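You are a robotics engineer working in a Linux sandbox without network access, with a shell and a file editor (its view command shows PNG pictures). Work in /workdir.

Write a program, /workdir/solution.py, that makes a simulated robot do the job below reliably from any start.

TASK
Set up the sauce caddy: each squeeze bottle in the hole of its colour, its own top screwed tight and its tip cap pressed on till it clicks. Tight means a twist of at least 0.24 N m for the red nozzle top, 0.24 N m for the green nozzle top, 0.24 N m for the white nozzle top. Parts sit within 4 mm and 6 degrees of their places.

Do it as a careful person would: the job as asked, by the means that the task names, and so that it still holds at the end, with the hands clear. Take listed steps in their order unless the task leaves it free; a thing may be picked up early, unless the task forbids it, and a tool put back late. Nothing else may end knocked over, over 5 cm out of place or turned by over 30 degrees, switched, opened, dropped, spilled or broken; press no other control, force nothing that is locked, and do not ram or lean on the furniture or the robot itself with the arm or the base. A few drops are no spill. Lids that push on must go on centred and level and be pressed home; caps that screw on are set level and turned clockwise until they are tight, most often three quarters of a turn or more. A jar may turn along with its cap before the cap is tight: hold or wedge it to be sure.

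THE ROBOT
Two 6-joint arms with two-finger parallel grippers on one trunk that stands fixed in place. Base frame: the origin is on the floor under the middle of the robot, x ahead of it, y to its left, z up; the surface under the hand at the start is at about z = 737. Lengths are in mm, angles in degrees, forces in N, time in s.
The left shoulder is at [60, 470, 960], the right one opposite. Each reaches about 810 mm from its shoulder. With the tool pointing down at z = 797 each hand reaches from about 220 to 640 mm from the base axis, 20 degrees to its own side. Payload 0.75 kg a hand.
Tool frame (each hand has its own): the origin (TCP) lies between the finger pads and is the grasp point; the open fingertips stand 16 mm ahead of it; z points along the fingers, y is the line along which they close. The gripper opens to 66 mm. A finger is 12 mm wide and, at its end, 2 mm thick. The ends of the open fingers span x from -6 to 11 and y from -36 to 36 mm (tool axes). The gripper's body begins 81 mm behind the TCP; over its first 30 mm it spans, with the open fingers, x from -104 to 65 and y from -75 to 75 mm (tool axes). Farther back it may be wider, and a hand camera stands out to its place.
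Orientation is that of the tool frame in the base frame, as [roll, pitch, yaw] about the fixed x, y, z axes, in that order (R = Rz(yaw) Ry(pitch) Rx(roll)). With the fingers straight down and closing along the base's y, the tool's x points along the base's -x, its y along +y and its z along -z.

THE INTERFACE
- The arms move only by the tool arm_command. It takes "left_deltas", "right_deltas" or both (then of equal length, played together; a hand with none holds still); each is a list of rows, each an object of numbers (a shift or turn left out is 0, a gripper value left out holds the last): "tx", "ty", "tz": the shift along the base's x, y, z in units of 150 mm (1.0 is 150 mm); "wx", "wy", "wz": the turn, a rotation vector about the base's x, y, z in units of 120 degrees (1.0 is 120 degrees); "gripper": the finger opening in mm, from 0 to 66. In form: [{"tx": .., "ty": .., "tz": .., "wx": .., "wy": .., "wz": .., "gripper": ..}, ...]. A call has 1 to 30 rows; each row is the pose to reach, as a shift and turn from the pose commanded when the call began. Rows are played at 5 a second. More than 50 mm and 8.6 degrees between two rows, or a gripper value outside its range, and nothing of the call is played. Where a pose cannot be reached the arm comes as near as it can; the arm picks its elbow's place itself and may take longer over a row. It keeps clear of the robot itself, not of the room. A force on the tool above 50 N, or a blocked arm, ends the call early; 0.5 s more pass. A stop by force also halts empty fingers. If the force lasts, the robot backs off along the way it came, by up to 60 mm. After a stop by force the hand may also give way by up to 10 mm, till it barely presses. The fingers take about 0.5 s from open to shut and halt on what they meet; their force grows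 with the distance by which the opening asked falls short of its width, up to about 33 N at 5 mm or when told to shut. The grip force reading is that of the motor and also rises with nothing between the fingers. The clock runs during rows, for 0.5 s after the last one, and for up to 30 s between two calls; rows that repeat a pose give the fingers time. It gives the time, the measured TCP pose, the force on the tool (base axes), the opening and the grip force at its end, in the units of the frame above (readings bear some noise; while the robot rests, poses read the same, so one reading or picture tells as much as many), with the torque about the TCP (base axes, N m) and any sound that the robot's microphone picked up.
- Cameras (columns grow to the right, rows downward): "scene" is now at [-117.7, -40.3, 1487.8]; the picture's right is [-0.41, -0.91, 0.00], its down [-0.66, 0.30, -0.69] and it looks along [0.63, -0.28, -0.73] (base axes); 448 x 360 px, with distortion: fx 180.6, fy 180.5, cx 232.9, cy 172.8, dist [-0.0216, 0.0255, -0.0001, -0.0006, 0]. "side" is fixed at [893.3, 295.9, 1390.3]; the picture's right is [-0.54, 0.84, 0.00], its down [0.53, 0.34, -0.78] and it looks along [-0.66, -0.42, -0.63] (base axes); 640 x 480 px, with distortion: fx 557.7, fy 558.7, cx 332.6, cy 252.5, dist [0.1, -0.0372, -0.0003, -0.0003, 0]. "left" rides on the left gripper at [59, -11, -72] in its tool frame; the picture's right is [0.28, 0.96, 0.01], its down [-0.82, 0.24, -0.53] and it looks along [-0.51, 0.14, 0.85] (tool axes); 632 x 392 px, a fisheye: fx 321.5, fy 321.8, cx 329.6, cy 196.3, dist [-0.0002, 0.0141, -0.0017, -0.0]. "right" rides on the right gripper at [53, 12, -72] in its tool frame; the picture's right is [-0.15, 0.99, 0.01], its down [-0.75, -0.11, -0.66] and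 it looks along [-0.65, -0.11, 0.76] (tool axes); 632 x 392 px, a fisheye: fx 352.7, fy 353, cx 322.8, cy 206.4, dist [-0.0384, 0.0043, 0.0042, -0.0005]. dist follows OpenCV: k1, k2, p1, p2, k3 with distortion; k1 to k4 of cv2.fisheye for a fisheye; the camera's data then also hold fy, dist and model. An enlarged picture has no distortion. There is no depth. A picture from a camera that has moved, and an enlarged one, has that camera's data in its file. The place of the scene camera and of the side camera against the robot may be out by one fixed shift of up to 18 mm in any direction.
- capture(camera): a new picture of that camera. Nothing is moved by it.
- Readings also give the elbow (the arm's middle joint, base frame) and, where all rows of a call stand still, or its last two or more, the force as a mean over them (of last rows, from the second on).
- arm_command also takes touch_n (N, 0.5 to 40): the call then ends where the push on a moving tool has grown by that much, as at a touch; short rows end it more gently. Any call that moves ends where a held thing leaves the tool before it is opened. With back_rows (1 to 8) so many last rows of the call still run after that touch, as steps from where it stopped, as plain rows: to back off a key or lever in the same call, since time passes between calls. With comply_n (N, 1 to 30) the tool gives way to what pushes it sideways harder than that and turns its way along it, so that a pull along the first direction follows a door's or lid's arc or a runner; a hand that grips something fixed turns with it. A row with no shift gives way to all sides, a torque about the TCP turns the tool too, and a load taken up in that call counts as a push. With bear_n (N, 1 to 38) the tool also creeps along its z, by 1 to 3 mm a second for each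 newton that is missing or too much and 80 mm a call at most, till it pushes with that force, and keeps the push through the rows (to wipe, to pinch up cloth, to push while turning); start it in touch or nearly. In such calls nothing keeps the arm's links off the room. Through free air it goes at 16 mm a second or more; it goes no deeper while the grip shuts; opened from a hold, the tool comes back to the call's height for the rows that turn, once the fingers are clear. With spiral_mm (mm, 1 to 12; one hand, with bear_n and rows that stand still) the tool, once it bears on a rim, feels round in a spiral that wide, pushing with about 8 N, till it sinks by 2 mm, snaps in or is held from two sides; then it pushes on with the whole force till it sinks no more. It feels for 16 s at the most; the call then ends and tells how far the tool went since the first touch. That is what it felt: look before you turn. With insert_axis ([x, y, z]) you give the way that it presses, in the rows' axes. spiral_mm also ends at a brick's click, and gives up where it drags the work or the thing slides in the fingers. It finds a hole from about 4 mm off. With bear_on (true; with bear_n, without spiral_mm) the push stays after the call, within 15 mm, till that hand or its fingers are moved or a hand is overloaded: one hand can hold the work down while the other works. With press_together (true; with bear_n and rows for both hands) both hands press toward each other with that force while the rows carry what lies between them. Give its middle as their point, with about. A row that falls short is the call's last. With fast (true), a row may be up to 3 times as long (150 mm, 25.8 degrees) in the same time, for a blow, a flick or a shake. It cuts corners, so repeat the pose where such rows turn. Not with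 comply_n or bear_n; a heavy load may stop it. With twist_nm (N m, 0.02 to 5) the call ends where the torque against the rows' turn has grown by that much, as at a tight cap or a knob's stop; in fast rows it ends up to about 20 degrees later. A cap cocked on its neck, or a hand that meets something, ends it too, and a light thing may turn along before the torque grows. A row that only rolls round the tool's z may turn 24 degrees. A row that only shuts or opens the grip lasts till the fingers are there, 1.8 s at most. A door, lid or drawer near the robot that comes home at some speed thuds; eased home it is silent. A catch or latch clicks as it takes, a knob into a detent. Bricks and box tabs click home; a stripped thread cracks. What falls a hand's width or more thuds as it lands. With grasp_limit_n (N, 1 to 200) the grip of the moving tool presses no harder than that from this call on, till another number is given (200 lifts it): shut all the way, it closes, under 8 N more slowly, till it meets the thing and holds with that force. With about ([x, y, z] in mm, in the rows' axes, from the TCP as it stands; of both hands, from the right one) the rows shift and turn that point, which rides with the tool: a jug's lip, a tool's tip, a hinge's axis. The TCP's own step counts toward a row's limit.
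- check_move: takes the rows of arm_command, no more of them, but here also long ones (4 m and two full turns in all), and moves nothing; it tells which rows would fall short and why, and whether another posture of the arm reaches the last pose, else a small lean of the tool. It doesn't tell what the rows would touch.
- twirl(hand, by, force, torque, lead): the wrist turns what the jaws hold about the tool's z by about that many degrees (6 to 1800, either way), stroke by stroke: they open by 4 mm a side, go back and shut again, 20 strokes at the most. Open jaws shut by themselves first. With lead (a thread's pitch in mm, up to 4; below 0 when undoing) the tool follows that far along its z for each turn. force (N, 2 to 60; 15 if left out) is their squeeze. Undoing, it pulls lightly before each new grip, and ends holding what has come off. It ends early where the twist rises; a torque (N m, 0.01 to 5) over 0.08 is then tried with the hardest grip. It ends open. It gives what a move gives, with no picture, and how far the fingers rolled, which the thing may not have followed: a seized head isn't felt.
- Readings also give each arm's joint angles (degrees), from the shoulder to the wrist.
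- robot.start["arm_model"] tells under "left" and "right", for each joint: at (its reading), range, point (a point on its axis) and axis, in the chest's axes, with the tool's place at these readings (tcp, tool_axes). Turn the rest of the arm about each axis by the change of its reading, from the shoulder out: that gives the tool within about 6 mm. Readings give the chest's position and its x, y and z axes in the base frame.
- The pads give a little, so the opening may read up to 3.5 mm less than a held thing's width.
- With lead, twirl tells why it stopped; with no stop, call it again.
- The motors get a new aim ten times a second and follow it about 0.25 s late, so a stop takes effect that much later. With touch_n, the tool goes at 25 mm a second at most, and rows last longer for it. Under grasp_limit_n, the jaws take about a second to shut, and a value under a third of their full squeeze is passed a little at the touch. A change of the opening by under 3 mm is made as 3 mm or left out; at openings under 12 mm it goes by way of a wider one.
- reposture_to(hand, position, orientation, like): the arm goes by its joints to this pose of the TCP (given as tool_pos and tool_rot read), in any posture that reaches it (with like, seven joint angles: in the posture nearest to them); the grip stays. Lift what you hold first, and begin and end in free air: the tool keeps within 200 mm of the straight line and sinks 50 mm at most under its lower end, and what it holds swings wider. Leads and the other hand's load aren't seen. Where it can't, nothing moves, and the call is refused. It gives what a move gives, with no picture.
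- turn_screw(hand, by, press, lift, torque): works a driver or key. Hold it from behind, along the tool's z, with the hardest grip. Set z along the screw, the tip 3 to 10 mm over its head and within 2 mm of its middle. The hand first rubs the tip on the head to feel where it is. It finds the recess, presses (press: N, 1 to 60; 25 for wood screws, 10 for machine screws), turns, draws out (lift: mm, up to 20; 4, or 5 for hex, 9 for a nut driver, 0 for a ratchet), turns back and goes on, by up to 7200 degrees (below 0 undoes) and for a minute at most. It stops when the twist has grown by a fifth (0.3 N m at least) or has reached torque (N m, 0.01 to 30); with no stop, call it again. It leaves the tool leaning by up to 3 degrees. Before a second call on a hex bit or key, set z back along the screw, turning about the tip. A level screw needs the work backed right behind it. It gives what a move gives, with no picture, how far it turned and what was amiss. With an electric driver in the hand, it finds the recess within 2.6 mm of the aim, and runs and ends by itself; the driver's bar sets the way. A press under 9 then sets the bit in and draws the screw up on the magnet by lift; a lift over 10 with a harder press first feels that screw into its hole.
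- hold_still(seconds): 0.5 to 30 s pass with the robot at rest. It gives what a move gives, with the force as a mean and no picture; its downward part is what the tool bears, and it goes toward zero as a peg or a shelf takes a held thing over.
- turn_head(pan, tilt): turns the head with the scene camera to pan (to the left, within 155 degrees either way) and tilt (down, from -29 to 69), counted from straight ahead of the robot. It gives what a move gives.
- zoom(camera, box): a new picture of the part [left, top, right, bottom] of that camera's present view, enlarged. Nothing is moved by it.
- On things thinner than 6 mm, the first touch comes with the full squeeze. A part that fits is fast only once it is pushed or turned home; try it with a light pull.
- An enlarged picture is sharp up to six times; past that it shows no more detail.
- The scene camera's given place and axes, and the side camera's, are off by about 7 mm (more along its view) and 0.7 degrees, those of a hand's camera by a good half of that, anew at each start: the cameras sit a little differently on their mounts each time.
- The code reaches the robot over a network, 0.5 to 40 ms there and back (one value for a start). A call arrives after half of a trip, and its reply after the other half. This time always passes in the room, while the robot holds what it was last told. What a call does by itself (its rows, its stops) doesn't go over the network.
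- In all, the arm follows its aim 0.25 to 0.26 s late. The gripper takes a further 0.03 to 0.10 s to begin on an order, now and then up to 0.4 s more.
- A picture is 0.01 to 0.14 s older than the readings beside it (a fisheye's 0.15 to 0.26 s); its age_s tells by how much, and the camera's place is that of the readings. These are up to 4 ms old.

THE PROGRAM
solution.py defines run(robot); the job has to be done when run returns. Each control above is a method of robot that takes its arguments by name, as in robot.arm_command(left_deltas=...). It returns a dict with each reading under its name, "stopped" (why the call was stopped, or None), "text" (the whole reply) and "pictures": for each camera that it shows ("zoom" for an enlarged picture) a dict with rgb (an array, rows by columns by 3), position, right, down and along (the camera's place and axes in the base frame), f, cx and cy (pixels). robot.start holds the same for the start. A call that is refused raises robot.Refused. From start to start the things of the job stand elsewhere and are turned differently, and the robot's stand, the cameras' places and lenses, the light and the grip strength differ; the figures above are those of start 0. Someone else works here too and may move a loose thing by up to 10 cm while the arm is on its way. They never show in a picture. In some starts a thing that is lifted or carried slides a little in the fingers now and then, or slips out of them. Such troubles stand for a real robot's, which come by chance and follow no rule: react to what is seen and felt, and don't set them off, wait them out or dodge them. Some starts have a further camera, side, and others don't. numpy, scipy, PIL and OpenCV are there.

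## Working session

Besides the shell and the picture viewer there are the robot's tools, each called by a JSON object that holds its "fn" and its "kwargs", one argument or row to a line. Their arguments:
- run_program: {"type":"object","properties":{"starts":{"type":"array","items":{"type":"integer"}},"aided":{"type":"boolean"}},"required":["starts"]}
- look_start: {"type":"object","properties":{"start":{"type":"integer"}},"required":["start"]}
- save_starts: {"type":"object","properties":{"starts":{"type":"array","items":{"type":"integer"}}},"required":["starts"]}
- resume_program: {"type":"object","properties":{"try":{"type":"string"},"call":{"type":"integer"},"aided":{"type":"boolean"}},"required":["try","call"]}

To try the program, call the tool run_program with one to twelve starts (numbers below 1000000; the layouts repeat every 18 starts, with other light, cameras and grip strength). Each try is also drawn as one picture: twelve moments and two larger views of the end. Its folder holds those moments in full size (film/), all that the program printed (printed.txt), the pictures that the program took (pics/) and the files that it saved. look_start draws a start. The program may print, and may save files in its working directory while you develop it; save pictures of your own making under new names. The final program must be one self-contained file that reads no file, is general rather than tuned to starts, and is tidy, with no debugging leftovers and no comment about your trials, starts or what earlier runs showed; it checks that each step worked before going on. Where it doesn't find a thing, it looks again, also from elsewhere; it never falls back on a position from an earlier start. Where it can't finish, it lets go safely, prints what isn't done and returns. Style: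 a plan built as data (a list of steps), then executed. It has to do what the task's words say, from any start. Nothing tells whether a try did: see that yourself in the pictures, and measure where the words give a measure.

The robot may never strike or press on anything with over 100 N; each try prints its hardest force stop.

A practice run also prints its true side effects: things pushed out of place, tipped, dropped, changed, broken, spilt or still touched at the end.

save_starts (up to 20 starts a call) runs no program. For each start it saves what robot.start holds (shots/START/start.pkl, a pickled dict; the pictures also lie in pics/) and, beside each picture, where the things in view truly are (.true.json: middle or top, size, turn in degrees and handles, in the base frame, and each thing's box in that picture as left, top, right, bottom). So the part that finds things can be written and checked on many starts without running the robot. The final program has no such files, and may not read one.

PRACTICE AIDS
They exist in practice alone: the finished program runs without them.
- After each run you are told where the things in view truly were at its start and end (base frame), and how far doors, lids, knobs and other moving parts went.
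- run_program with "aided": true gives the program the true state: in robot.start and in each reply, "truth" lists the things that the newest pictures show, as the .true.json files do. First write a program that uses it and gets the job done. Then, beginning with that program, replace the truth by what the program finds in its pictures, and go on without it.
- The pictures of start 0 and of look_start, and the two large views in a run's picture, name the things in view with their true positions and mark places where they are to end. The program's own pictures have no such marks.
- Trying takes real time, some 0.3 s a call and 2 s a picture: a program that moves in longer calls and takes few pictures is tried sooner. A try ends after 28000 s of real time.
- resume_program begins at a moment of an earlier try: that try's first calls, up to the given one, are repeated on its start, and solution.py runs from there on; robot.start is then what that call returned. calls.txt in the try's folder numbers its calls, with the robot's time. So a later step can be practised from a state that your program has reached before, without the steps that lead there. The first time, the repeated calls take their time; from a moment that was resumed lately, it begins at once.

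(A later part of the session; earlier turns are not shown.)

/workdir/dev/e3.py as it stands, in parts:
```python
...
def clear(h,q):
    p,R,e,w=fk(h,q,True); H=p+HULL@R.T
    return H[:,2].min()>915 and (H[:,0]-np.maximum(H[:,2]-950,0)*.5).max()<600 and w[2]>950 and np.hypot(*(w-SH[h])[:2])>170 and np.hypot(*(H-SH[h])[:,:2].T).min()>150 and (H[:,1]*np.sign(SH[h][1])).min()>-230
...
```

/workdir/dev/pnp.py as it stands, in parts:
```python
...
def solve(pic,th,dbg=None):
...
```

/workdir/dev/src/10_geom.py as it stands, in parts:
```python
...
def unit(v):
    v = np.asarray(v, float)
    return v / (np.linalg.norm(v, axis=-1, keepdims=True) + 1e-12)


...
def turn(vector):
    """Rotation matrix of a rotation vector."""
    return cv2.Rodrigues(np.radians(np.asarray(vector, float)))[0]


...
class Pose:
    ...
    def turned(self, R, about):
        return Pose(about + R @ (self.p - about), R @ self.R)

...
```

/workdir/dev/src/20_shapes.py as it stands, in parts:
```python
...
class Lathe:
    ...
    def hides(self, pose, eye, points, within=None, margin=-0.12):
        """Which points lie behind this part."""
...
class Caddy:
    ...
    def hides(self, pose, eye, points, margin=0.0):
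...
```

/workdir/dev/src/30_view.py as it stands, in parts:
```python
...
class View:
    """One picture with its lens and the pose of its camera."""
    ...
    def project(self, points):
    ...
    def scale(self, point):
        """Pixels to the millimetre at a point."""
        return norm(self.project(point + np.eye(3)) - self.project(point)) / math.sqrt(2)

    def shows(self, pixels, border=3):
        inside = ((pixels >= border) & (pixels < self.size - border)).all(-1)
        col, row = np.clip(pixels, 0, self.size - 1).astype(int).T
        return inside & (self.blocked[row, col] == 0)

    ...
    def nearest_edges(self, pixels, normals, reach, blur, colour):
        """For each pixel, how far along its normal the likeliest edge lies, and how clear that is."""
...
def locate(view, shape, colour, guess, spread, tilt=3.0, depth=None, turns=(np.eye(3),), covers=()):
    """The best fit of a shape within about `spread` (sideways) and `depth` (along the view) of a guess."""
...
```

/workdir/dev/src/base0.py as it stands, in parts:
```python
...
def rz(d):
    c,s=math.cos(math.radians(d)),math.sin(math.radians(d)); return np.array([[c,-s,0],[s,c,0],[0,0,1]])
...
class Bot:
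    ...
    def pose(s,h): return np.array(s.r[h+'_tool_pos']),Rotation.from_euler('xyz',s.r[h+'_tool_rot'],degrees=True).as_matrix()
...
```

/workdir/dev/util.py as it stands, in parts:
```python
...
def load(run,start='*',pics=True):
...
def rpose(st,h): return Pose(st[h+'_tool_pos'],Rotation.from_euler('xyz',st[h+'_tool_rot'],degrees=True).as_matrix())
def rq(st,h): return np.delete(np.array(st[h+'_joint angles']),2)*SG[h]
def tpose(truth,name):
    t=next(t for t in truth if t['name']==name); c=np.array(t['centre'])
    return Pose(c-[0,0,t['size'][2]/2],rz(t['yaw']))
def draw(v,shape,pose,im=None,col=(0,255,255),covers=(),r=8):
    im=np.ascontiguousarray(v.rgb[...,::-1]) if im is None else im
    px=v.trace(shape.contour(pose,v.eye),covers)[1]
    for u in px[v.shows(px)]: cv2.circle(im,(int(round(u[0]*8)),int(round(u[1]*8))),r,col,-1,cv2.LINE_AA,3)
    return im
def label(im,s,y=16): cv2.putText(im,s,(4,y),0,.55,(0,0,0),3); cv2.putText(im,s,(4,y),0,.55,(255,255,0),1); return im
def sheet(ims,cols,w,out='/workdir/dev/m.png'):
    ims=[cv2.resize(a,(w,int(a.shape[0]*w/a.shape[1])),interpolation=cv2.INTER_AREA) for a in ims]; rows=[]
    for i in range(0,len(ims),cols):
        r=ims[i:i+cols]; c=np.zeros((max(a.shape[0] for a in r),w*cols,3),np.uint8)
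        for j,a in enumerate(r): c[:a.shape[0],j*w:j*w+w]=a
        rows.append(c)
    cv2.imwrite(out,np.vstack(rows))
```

View /workdir/start0/pics/000_scene.png

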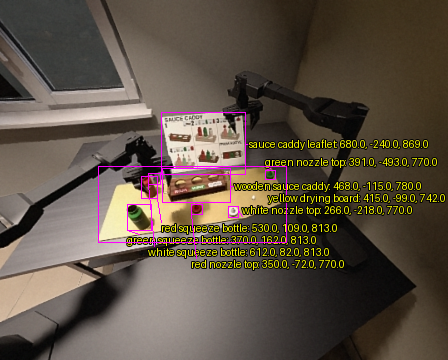

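View /workdir/start0/pics/000_side.png

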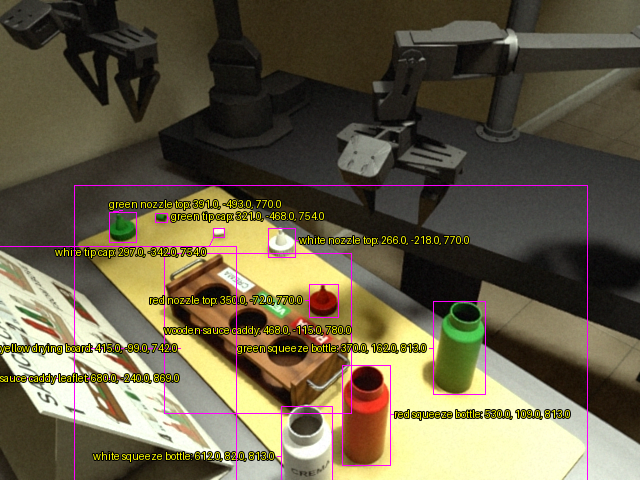

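```bash
cd /workdir && cat shots/0/pics/*scene*.true.json | python3 -c "
import json,sys
d=json.load(sys.stdin)
for t in (d if isinstance(d,list) else d.get('things',d)): print(t)
"; ls shots/0/pics; cat dev/fing2.py; cat dev/mont.py
```

```text
{'name': 'wooden sauce caddy', 'centre': [468.0, -115.0, 780.0], 'size': [334.0, 104.0, 66.0], 'yaw': -99.0, 'tilt': 0, 'foot_top_z': [747.0, 813.0], 'box': [162, 168, 230, 202]}
{'name': 'red squeeze bottle', 'centre': [530.0, 109.0, 813.0], 'size': [54.0, 54.0, 132.0], 'yaw': -104.0, 'tilt': 0, 'foot_top_z': [747.0, 879.0], 'box': [141, 176, 157, 198]}
{'name': 'green squeeze bottle', 'centre': [370.0, 162.0, 813.0], 'size': [54.0, 54.0, 132.0], 'yaw': -96.0, 'tilt': 0, 'foot_top_z': [747.0, 879.0], 'box': [127, 204, 151, 230]}
{'name': 'white squeeze bottle', 'centre': [612.0, 82.0, 813.0], 'size': [54.0, 54.0, 132.0], 'yaw': 138.0, 'tilt': 0, 'foot_top_z': [747.0, 879.0], 'box': [148, 173, 160, 184]}
{'name': 'red nozzle top', 'centre': [350.0, -72.0, 770.0], 'size': [46.0, 46.0, 47.0], 'yaw': -143.0, 'tilt': 0, 'foot_top_z': [747.0, 794.0], 'box': [191, 204, 202, 214]}
{'name': 'red tip cap', 'centre': [408.0, -294.0, 754.0], 'size': [14.0, 14.0, 19.0], 'yaw': 54.0, 'tilt': 90, 'foot_top_z': [747.0, 761.0]}
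{'name': 'green nozzle top', 'centre': [391.0, -493.0, 770.0], 'size': [46.0, 46.0, 47.0], 'yaw': -129.0, 'tilt': 0, 'foot_top_z': [747.0, 794.0], 'box': [265, 170, 275, 179]}
{'name': 'green tip cap', 'centre': [321.0, -468.0, 754.0], 'size': [14.0, 14.0, 19.0], 'yaw': 103.0, 'tilt': 90, 'foot_top_z': [747.0, 761.0]}
{'name': 'white nozzle top', 'centre': [266.0, -218.0, 770.0], 'size': [46.0, 46.0, 47.0], 'yaw': 95.0, 'tilt': 0, 'foot_top_z': [747.0, 794.0], 'box': [228, 206, 238, 217]}
{'name': 'white tip cap', 'centre': [297.0, -342.0, 754.0], 'size': [14.0, 14.0, 19.0], 'yaw': 141.0, 'tilt': 90, 'foot_top_z': [747.0, 761.0]}
{'name': 'yellow drying board', 'centre': [415.0, -99.0, 742.0], 'size': [840.0, 300.0, 10.0], 'yaw': -104.0, 'tilt': 0, 'foot_top_z': [737.0, 747.0], 'box': [98, 166, 286, 242]}
{'name': 'sauce caddy leaflet', 'centre': [680.0, -240.0, 869.0], 'size': [420.0, 193.0, 265.0], 'yaw': -104.0, 'tilt': 0, 'foot_top_z': [737.0, 1002.0], 'box': [161, 112, 245, 174]}
000_left.json
000_left.png
000_left.true.json
000_right.json
000_right.png
000_right.true.json
000_scene.json
000_scene.png
000_scene.true.json
000_side.json
000_side.png
000_side.true.json
exec(open('/workdir/dev/util.py').read())
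from scipy.sparse import lil_matrix
items=[]; cams={}
for s in range(18):
    st=pickle.load(open(f'shots/{s}/start.pkl','rb'))
    for h in('left','right'):
        v=View(st['pictures'][h]); v.pose=rpose(st,h).inv@v.pose; items.append((v,st[h+'_grip_width'],cams.setdefault((s,h),len(cams))))
for s in range(4):
    for n,kw,r in load(5,s):
        if n=='zoom' and kw['camera']!='scene':
            h=kw['camera']; v=View(r['pictures']['zoom']); v.pose=rpose(r['state'],h).inv@v.pose; items.append((v,r['state'][h+'_grip_width'],cams[s,h]))
def lines(g,w):
    a,t,x1,x2,x3,a3,x4,y4,a2=g; out=[]
    for sg in(1,-1):
        for A,B,n,inw in[([x1,a,16],[x2,a2,16],6,[0,1,-1]),([x2,a2,16],[x3,a3,-35],20,[1,1,0]),([x1,a+t,16],[x4,y4,-12],16,[-1,-1,0])]:
            A,B=[(np.array(p)+[0,w/2,0])*[1,sg,1] for p in(A,B)]; P=A+np.outer((np.arange(n)+.7)/(n+.4),B-A); out.append((P,np.tile(unit(B-A),(n,1)),np.tile(np.array(inw)*[1,sg,1],(n,1))))
    return Contour(*[np.vstack(c) for c in zip(*out)])
class F:
    middle=np.zeros(3); size=50
    def __init__(s,g,w): s.c=lines(g,w)
    def contour(s,pose,eye): return Contour(pose(s.c.points),s.c.tangents@pose.R.T,s.c.inward@pose.R.T)
def dark(v):
    v.cache['dark']=soft((np.log(70)-np.log(cv2.GaussianBlur(v.rgb.max(2).astype(np.float32),(0,0),1)+3))/.3).astype(np.float32)
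g0=np.array([.5,2,6,-6,-6,1,14,15,.5]); g=g0.copy(); x=np.zeros((len(cams),6))
for v,w,c in items:
    dark(v); f=locate(v,F(g,w),'dark',Pose(),9,tilt=.3,depth=8); x[c]=Pose().gap(f.pose)
def P_(y,v): return Pose(y[:3],turn(y[3:]))
for reach in(14,9,6,4,3,3):
    obs=[]
    for v,w,c in items:
        P,px,n=v.trace(F(g,w).contour(P_(x[c],v),v.eye)); m,cl=v.nearest_edges(px,n,reach,1.2,'dark'); obs.append((px+m[:,None]*n,n,cl*v.shows(px)))
    def res(y):
        gg=y[:9]; xx=y[9:].reshape(-1,6); out=[(gg-g0)/[2,1,.3,.3,3,2,5,5,2]]; Ls={w:lines(gg,w).points for w in set(i[1] for i in items)}
        for (v,w,c),(t,n,wt) in zip(items,obs): out.append(wt*((v.project(P_(xx[c],v)(Ls[w]))-t)*n).sum(1))
        for k in xx: out.append(np.r_[(P_(k,0)([52,0,-69])-[52,0,-69])/3,k[3:]/.3]*.5)
        return np.concatenate(out)
    y=np.r_[g,x.ravel()]; S=lil_matrix((len(res(y)),len(y))); S[:,:9]=1; o=9
    for v,w,c in items: S[o:o+84,9+6*c:15+6*c]=1; o+=84
    for c in range(len(x)): S[o:o+6,9+6*c:15+6*c]=1; o+=6
    r=least_squares(res,y,loss='soft_l1',f_scale=1,jac_sparsity=S,max_nfev=25,x_scale='jac'); g=r.x[:9]; x=r.x[9:].reshape(-1,6); print(g,np.median(abs(r.fun)))
print('mean',x.mean(0),'sd',x.std(0)); print(x[:8])
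sheet([draw(v,F(g,w),P_(x[c],v)) for v,w,c in items[36:44]],4,480)
import sys,cv2,numpy as np
# usage: mont.py out cols cellw files...
out,cols,w=sys.argv[1],int(sys.argv[2]),int(sys.argv[3]); ims=[]
for f in sys.argv[4:]:
    im=cv2.imread(f); s=w/max(im.shape[1],1); im=cv2.resize(im,None,fx=s,fy=s,interpolation=cv2.INTER_AREA if s<1 else cv2.INTER_CUBIC)
    cv2.putText(im,f.split('/')[-1][:-4],(3,14),0,0.45,(255,255,0),1); ims.append(im)
rows=[]
for i in range(0,len(ims),cols):
    r=ims[i:i+cols]; h=max(a.shape[0] for a in r); c=np.zeros((h,w*cols,3),np.uint8)
    for j,a in enumerate(r): c[:a.shape[0],j*w:j*w+min(w,a.shape[1])]=a[:,:w]
    rows.append(c)
cv2.imwrite(out,np.vstack(rows))
```

```bash
cd /workdir && cat > dev/c1.py <<'EOF'
exec(open('/workdir/dev/util.py').read())
out=[];ims=[]
for s in range(4):
    L=load(5,s); cad=tpose(L[0][2]['truth'],'wooden sauce caddy'); last=None; k=0
    for i,(n,kw,r) in enumerate(L):
        if n=='capture' and kw['camera']!='scene' and L[min(i+1,len(L)-1)][0]!='zoom':
            h=kw['camera']; v=View(r['pictures'][h]); t0=time.time()
            try: cad=tpose(r['truth'],'wooden sauce caddy')
            except StopIteration: pass
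            f=locate(v,CADDY,None,cad,60,tilt=5,depth=30,turns=[rz(a) for a in(0,-4,4)])
            e=cad@f.pose.inv   # correction of camera: true = e @ read
            tcp=rpose(r['state'],h)
            print(s,h,i,'%.2f'%f.score,f.count,tcp.gap(e@tcp),rq(r['state'],h),'%.1fs'%(time.time()-t0))
            out.append((s,h,i,f.score,f.count))
            if s==0 and len(ims)<12: ims.append(label(draw(v,CADDY,f.pose),'%d %.2f'%(i,f.score)))
sheet(ims,3,600)
EOF
python3 dev/c1.py | head -60
```

```text
0 left 20 0.65 295 [-10.     1.13  -0.13  -1.34  -0.24   1.54] [ -45.2    5.2  113.2  -53.9   22.4 -122.2] 0.1s
0 left 22 0.63 235 [-8.19 -0.58  4.87 -0.99  0.37  2.99] [ -51.5   46.3   42.1   -5.5   64.8 -101.9] 0.1s
0 left 24 0.66 283 [-7.73  1.36  5.02  0.06 -0.3   2.01] [ -40.3   58.7   23.7  -36.4   80.5 -131. ] 0.1s
0 left 26 0.63 296 [-13.46  -0.48   1.88  -1.7   -0.09   2.37] [ -68.1   36.4   46.    17.5   64.2 -122.5] 0.1s
0 left 29 0.60 296 [-10.45  -0.65   2.89  -1.44   0.45   2.22] [ -68.4   33.4   47.3   17.7   63.7 -122.1] 0.1s
0 left 31 0.63 241 [-6.22 -0.15  4.52 -2.77  0.03  2.02] [-75.4  39.2  57.6  42.3  67.3 -10. ] 0.1s
0 left 33 0.67 289 [-7.49 -2.8   3.46 -1.82 -0.7   2.22] [-54.3  22.5  91.5  10.4  33.3 123.6] 0.1s
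0 right 45 0.60 268 [-8.79  1.56  5.71 -0.59 -5.77 -1.65] [51.1 14.6 94.9 -7.3 64.2 -8.9] 0.1s
0 right 47 0.54 252 [ 1.26 23.34  0.25  0.46 -5.52 -3.27] [ 64.6  50.1  35.2 -28.   98.2 128.8] 0.1s
0 right 49 0.65 220 [ 0.05 24.03 10.45 -1.17 -5.26 -3.54] [ 47.5  28.7  53.9 -10.4  88.3 153.3] 0.1s
0 right 51 0.67 159 [-4.78 20.09  8.24 -1.14 -4.95 -2.49] [ 46.8  24.7  77.4  -9.   74.9 110.6] 0.1s
0 right 54 0.65 152 [-3.47 19.62  9.42 -0.88 -4.34 -2.54] [ 46.4  22.1  78.6  -8.8  74.3 109.9] 0.1s
0 right 56 0.55 296 [-18.6   23.63   5.15   3.2   -3.78  -0.01] [ 74.1  20.9  91.4 -37.   59.7 123.2] 0.1s
0 right 58 0.59 244 [-16.76   1.72   1.96  -5.52  -3.36  -4.07] [17.8 12.8 81.4 23.4 84.1 10. ] 0.1s
0 right 60 0.60 155 [-14.43  12.09  11.48   3.27  -6.08  -0.57] [ 75.9  36.5  58.5 -38.   97.8  32.9] 0.1s
0 right 62 0.60 183 [-4.72 21.77  7.93 -0.52 -5.92 -2.95] [ 54.   24.1  70.   -8.8  85.1 137.9] 0.1s
0 right 65 0.60 182 [-1.86 21.51  8.46 -0.41 -5.25 -3.25] [ 53.6  21.5  71.2  -8.3  84.2 138.2] 0.1s
0 right 68 0.59 203 [-21.77  13.04   8.41   3.38  -3.41   3.72] [ 70.9  -8.4 132.9 -71.5  48.4  -5. ] 0.1s
0 right 71 0.66 200 [ 1.98 18.53  7.79 -2.92 -3.97 -4.36] [ 33.2  27.1  52.3   4.8  90.2 140.2] 0.1s
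0 right 74 0.57 290 [-0.15  0.73  7.77 -4.14 -6.89 -2.71] [ 31.8  23.5  76.5   1.6  81.8 -86.9] 0.1s
0 right 76 0.63 143 [-16.91   9.69   9.59   2.21  -5.3   -0.73] [ 64.3  23.2  81.4 -29.1  69.3  26.2] 0.1s
0 right 79 0.60 132 [-12.99   7.33  11.04   2.61  -4.53  -0.4 ] [ 64.5  22.   82.2 -29.2  68.8  26.3] 0.1s
0 right 81 0.66 219 [ 2.11  9.88  6.38 -1.42 -5.72 -5.63] [  46.3   51.9   16.3    0.   106.3 -129.2] 0.1s
0 right 84 0.64 217 [-22.9   -0.35  -6.1   -4.75  -1.72  -2.59] [ 12.3   3.6 101.1  41.7  67.2   4.3] 0.1s
0 right 86 0.45 174 [ 1.59 23.39  9.92 -0.43 -0.55 -2.26] [ 66.8  48.6  38.  -32.4  94.4  60.7] 0.1s
0 right 88 0.65 198 [-0.11  0.78  5.21 -3.07 -6.75 -3.94] [ 40.7  47.5  40.    1.5  98.5 -71.8] 0.1s
0 right 91 0.65 198 [-1.73  0.7   5.57 -2.97 -6.99 -4.09] [ 40.7  44.5  41.7   1.3  98.3 -72.4] 0.1s
1 left 20 0.64 296 [-6.55 -1.76  0.47  0.35 -1.48 -0.67] [ -24.2   35.7   47.2  -27.7   68.2 -138.6] 0.1s
1 left 22 0.61 276 [-5.96 -1.77 -2.99 -0.43 -2.43 -1.65] [ -36.7   -3.4  118.1  -27.7   23.4 -166.6] 0.1s
1 left 25 0.56 259 [-1.34  1.63 -3.04 -0.27 -2.4  -1.11] [-31.1  25.6  78.  -11.5  49.9  50.1] 0.1s
1 left 27 0.61 296 [-4.48  3.15 -2.05  0.27 -2.01 -0.65] [-37.9  30.7  60.4  -7.6  82.2 -27.9] 0.1s
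1 left 30 0.59 296 [-4.36  3.36 -2.33  0.33 -2.11 -0.6 ] [-38.3  33.4  58.9  -7.2  82.9 -28.5] 0.1s
1 left 32 0.63 296 [-6.86  2.41 -6.59  0.41 -2.75 -0.65] [-26.4  24.4  73.8 -33.3  63.8  28.2] 0.1s
1 left 34 0.71 184 [-4.94  2.42 -2.16  0.29 -1.91 -0.59] [-30.7  40.3  36.7  -9.   96.  -38. ] 0.1s
1 left 36 0.61 296 [-1.33  3.19 -3.49  0.17 -2.08 -0.91] [-35.6  27.8  72.  -12.   71.3  18.4] 0.1s
1 left 38 0.65 245 [-8.8  -0.84 -2.51 -0.13 -2.14 -0.11] [-66.   42.7  38.9  29.2  94.5 -86. ] 0.1s
1 left 41 0.66 266 [-7.75 -1.53 -1.54 -0.15 -2.24 -0.03] [-66.5  45.   38.6  29.5  95.  -86.7] 0.1s
1 left 44 0.65 296 [-2.64  3.34 -0.52 -0.35 -2.34 -0.58] [-44.3  44.2  35.3   5.3  95.2  23.8] 0.1s
1 left 46 0.63 229 [-7.29 -4.97 -1.04  0.05 -1.69 -0.82] [ -54.5   23.9   80.9   25.2   50.9 -144.4] 0.1s
1 left 49 0.65 283 [-1.4  -0.86  1.22 -0.91 -1.63 -2.04] [-52.   -9.2 123.   41.8  30.8  76.5] 0.1s
1 left 51 0.64 295 [-2.05  2.2   0.16 -0.32 -1.52 -0.82] [-30.7  15.9  73.  -20.4  56.6 155. ] 0.1s
1 left 54 0.65 293 [-3.12  0.47  1.56 -0.36 -1.65 -0.9 ] [-30.3  18.1  72.4 -21.   56.7 155.9] 0.1s
1 left 56 0.67 231 [-3.05 -0.31  2.14 -0.51 -1.85 -0.96] [-64.9  33.6  60.1  27.   77.3  15.9] 0.1s
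1 left 58 0.62 253 [-2.11 -2.96  1.8  -0.09 -1.19 -1.  ] [-40.7  15.3  83.1  -6.2  54.6 163.2] 0.1s
1 left 60 0.63 292 [-0.04 -3.26  2.94 -0.36 -1.11 -1.13] [-45.8  19.   73.7  13.3  65.5 138.9] 0.1s
1 left 62 0.63 296 [-4.93 -8.65  3.39 -0.38 -1.2  -1.09] [-78.4  40.6  63.   65.1  86.5  68. ] 0.1s
1 right 74 0.59 296 [ -7.52   0.77 -10.    -3.51  -2.18   0.6 ] [34.3 40.3 40.9 27.9 90.  28.4] 0.1s
1 right 76 0.69 268 [-3.23 -2.66 -5.5  -2.46 -2.35  0.34] [52.2 40.1 39.7 -7.1 88.5 71.9] 0.1s
1 right 78 0.60 287 [-12.54   7.1   -8.05  -3.37  -2.59   1.78] [ 31.5  40.3  58.   37.5  55.5 160.6] 0.1s
1 right 81 0.51 296 [-2.74  3.48 -1.15 -3.97 -1.14  0.53] [ 33.1  24.9  62.5   3.9  71.7 -44.5] 0.1s
1 right 84 0.44 294 [ -7.26   1.83 -10.23  -3.38  -1.56   0.28] [ 33.4  22.4  64.1   3.5  71.4 -44.7] 0.1s
1 right 86 0.59 290 [ 0.29  8.61 -3.7  -2.41 -3.7   1.34] [ 60.7   9.9 112.9 -57.1  33.4 -34.8] 0.1s
1 right 88 0.61 229 [-5.72  4.14 -5.32 -4.19 -1.82  0.53] [ 32.4  40.9  36.2  24.4  88.5 -62.2] 0.1s
1 right 90 0.67 231 [-2.65  2.93 -4.77 -3.09 -2.52  0.63] [ 50.   41.5  48.5  -3.6  71.8 -40.1] 0.1s
1 right 93 0.64 199 [-8.34  0.83 -4.8  -3.28 -3.35  0.22] [ 42.8  48.   36.3  -2.1  73.7 146.6] 0.1s
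1 right 96 0.67 181 [-5.95  1.54 -4.44 -3.31 -2.37  0.28] [ 42.5  50.4  36.3  -1.5  73.8 146.8] 0.1s
1 right 98 0.65 265 [-7.79 -0.79 -5.33 -2.16 -3.06 -0.15] [ 54.7  28.5  49.9 -15.   69.8 137.9] 0.1s
1 right 101 0.64 190 [-1.44  2.97  2.49 -2.27 -2.61 -0.43] [ 65.3  50.8  33.  -38.6  78.5 -28.1] 0.1s
1 right 104 0.69 184 [-4.6  -3.42 -5.67 -2.12 -2.06  0.07] [ 47.   43.4  31.5   1.4  87.5 128.2] 0.1s
1 right 107 0.62 293 [-0.83  4.61 -0.64 -3.03 -2.81  0.38] [ 56.3  32.1  68.5 -27.8  64.4 -58.1] 0.1s
```

View /workdir/dev/m.png

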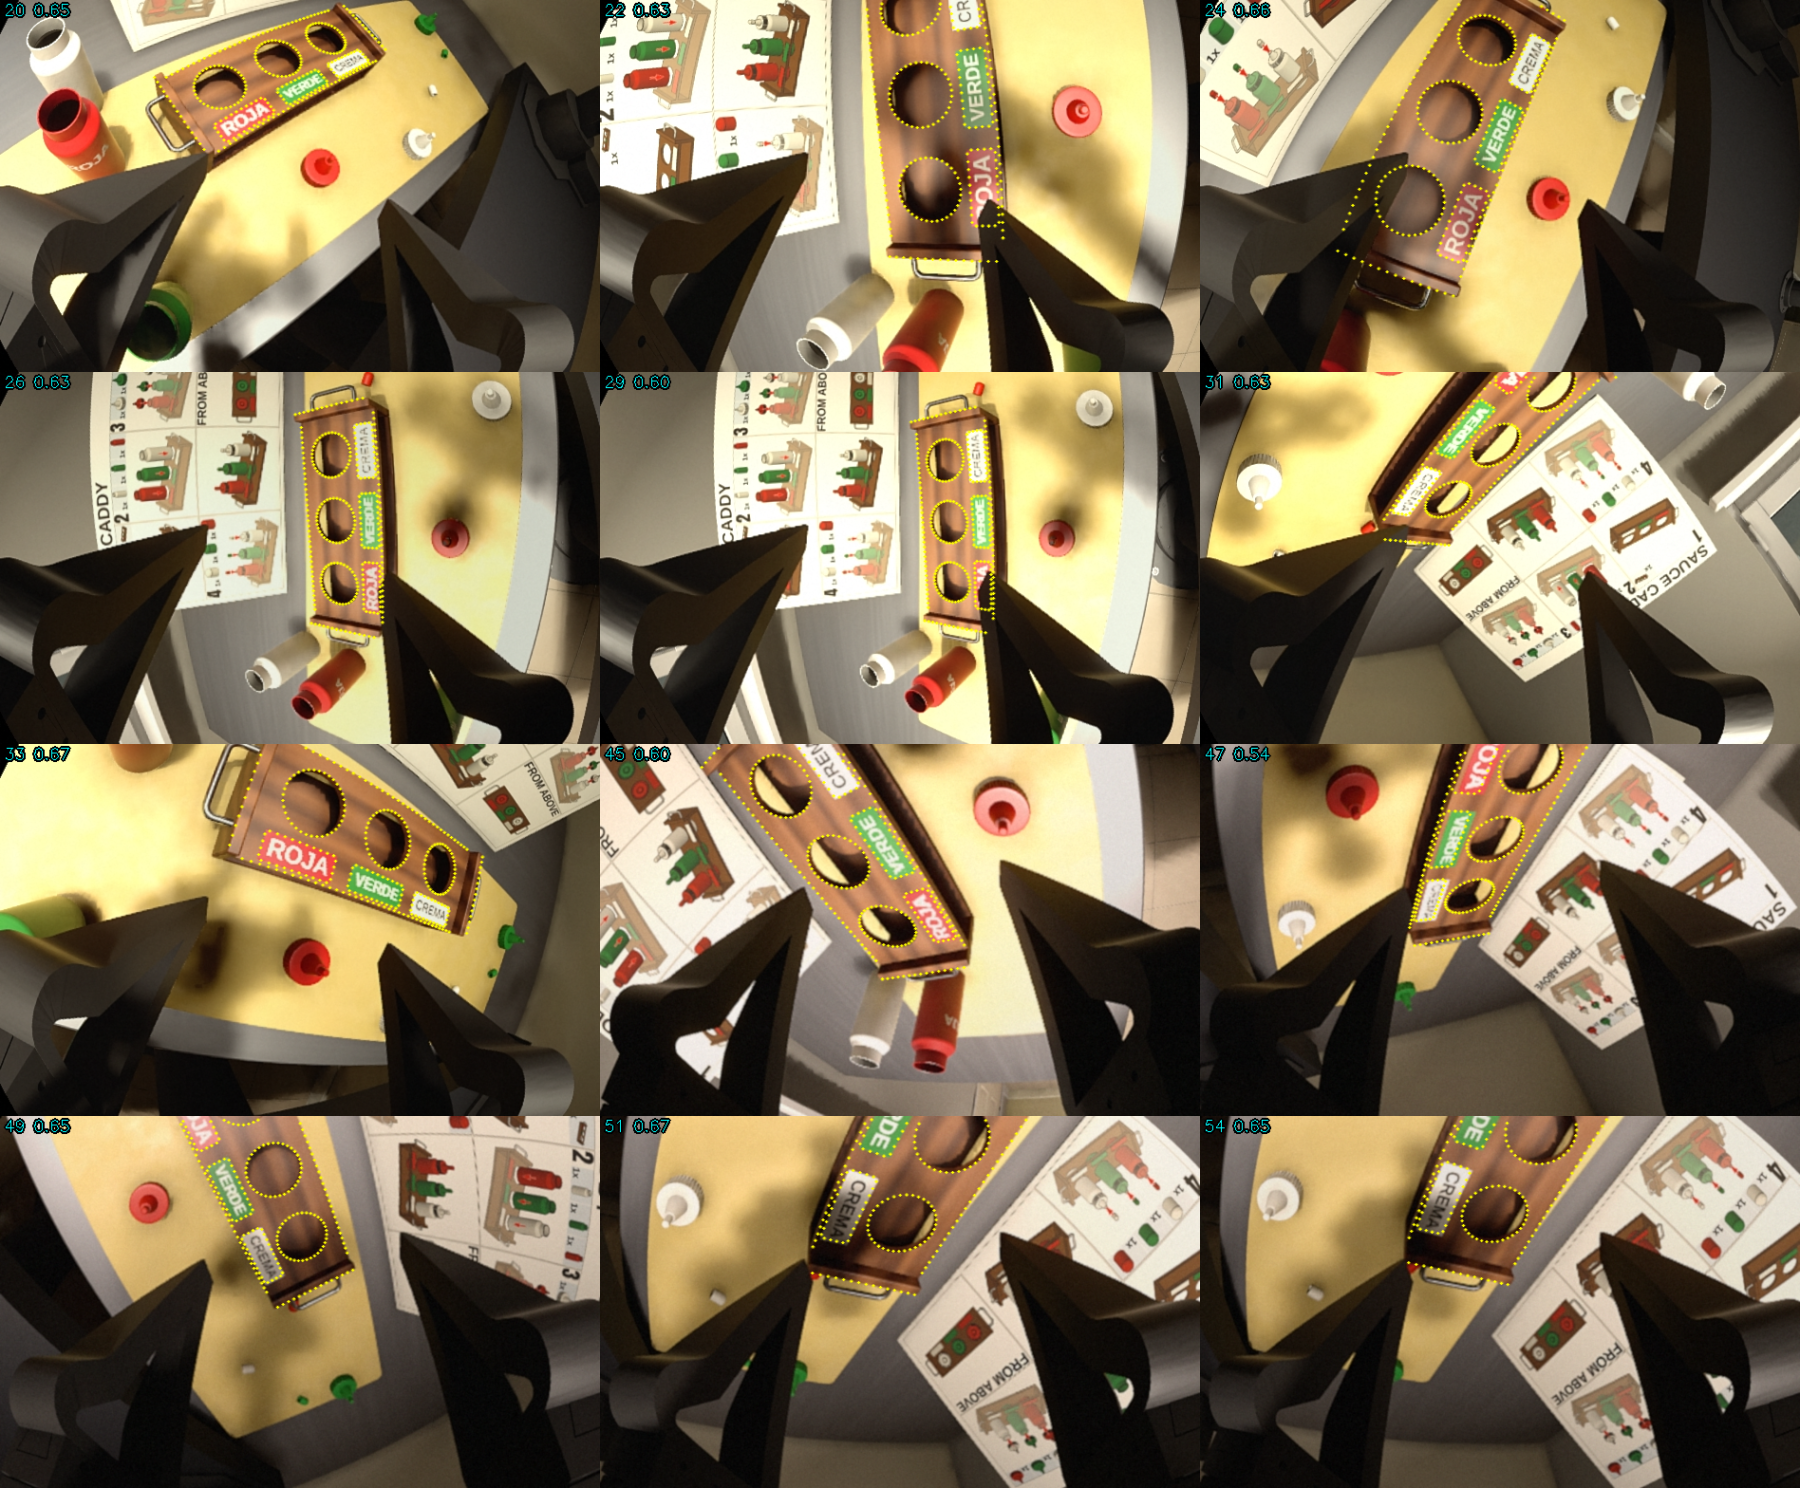

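```bash
cd /workdir && cat > dev/c2.py <<'EOF'
exec(open('/workdir/dev/util.py').read())
from scipy.sparse import lil_matrix
items=[]
for s in range(4):
    L=load(5,s); cad=tpose(L[0][2]['truth'],'wooden sauce caddy')
    for i,(n,kw,r) in enumerate(L):
        if n=='capture' and kw['camera']!='scene' and L[min(i+1,len(L)-1)][0]!='zoom':
            h=kw['camera']; v=View(r['pictures'][h])
            try: cad=tpose(r['truth'],'wooden sauce caddy')
            except StopIteration: pass
            f=locate(v,CADDY,None,cad,60,tilt=5,depth=30,turns=[rz(a) for a in(0,-4,4)]); v.cache.clear()
            if f.score>.55: items.append([v,f.pose,s,h])
print(len(items))
names='hr hy ly lx lh lz pw wx wz pw2'.split(); g0=np.array([28.1,10,-37.5,32,11.5,0,52,139.6,15.5,52])
def model(g):
    hr,hy,ly,lx,lh,lz,pw,wx,wz,pw2=g; phi=np.linspace(0,2*np.pi,36,endpoint=False); ring=np.c_[np.cos(phi),np.sin(phi),0*phi]; P=[];T=[]
    for x in(-82,0,82): P.append([x,hy,50]+hr*ring); T.append(np.cross(Z,ring))
    def ln(a,b,n): P.append(np.linspace(a,b,n)); T.append(np.tile(unit(np.subtract(b,a)),(n,1)))
    ln((-125,pw,50),(125,pw,50),36); ln((-125,-pw2,50),(125,-pw2,50),36)
    for x in(-wx,wx): ln((x,-48,50+wz),(x,48,50+wz),14)
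    for x in(-82,0,82):
        for sd in(1,-1): ln((x-29,ly+sd*lh,50+lz),(x+29,ly+sd*lh,50+lz),9); ln((x+sd*lx,ly-8,50+lz),(x+sd*lx,ly+8,50+lz),4)
    return np.vstack(P),np.vstack(T)
def tones_pow(gam):
    def tones(self,blur):
        a=cv2.GaussianBlur((self.rgb.astype(np.float32)/128)**gam,(0,0),blur)*(1/gam); m=a.mean(2,keepdims=True)
        return np.dstack([m,1.6*(a-m)])
    return tones
orig=View.tones
for tag,tn in[('log',orig),('1',tones_pow(1)),('2.2',tones_pow(2.2))]:
    View.tones=tn; g=g0.copy(); poses=[it[1] for it in items]
    for rep in range(3):
        A=np.zeros((len(g),len(g))); b=np.zeros(len(g)); rs=[]; per=[]
        P,T=model(g); D=[(model(g+.1*e)[0]-P)/.1 for e in np.eye(len(g))]
        for k,it in enumerate(items):
            v=it[0]; pose=poses[k]; W=pose(P); px=v.project(W); n=unit(v.project(W+.2*T@pose.R.T)-px)[:,::-1]*[1,-1]
            ok=v.shows(px)&~CADDY.hides(pose,v.eye,W); m,cl=v.nearest_edges(px,n,3,.8,None); v.cache.clear()
            pull=np.stack([((v.project(W+.1*e)-px)*n).sum(1) for e in np.eye(3)],1)/.1; mid=pose([0,0,50])
            Jp=np.c_[pull,np.cross(W-mid,pull)*np.pi/180]; Jg=np.stack([((d@pose.R.T)*pull).sum(1) for d in D],1); st=np.zeros(6)
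            for _ in range(6):
                w=ok*cl/(1+((m-Jp@st)/.4)**2); H=np.linalg.inv(Jp.T@(Jp*w[:,None])); st=H@Jp.T@(w*m)
            r=m-Jp@st; Jr=Jg-Jp@(H@Jp.T@(Jg*w[:,None])); a=Jr.T@(Jr*w[:,None]); A+=a; b+=Jr.T@(w*r); rs+=list(r[ok&(cl>.4)])
            per.append((v.scale(mid),(Jr[:,0]@(w*r))/a[0,0]))
            poses[k]=pose.turned(turn(st[3:]),mid)+st[:3]
        g+=np.linalg.solve(A+np.eye(len(g)),b)
    per=np.array(per); print(tag,dict(zip(names,g.round(2))),'mad',np.median(np.abs(rs)).round(3),'hr bias vs 1/scale',np.polyfit(1/per[:,0],per[:,1],1))
EOF
python3 dev/c2.py
```

```text
129
log {'hr': np.float64(27.79), 'hy': np.float64(9.94), 'ly': np.float64(-36.88), 'lx': np.float64(32.22), 'lh': np.float64(11.67), 'lz': np.float64(1.04), 'pw': np.float64(51.79), 'wx': np.float64(139.47), 'wz': np.float64(14.52), 'pw2': np.float64(52.35)} mad 0.213 hr bias vs 1/scale [-0.13  0.07]
1 {'hr': np.float64(27.96), 'hy': np.float64(9.85), 'ly': np.float64(-36.79), 'lx': np.float64(32.13), 'lh': np.float64(11.63), 'lz': np.float64(0.85), 'pw': np.float64(51.76), 'wx': np.float64(139.55), 'wz': np.float64(14.58), 'pw2': np.float64(52.31)} mad 0.129 hr bias vs 1/scale [-0.17  0.13]
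2.2 {'hr': np.float64(28.17), 'hy': np.float64(9.78), 'ly': np.float64(-36.79), 'lx': np.float64(32.04), 'lh': np.float64(11.57), 'lz': np.float64(0.69), 'pw': np.float64(51.82), 'wx': np.float64(139.52), 'wz': np.float64(14.65), 'pw2': np.float64(52.31)} mad 0.124 hr bias vs 1/scale [-0.08  0.08]
```

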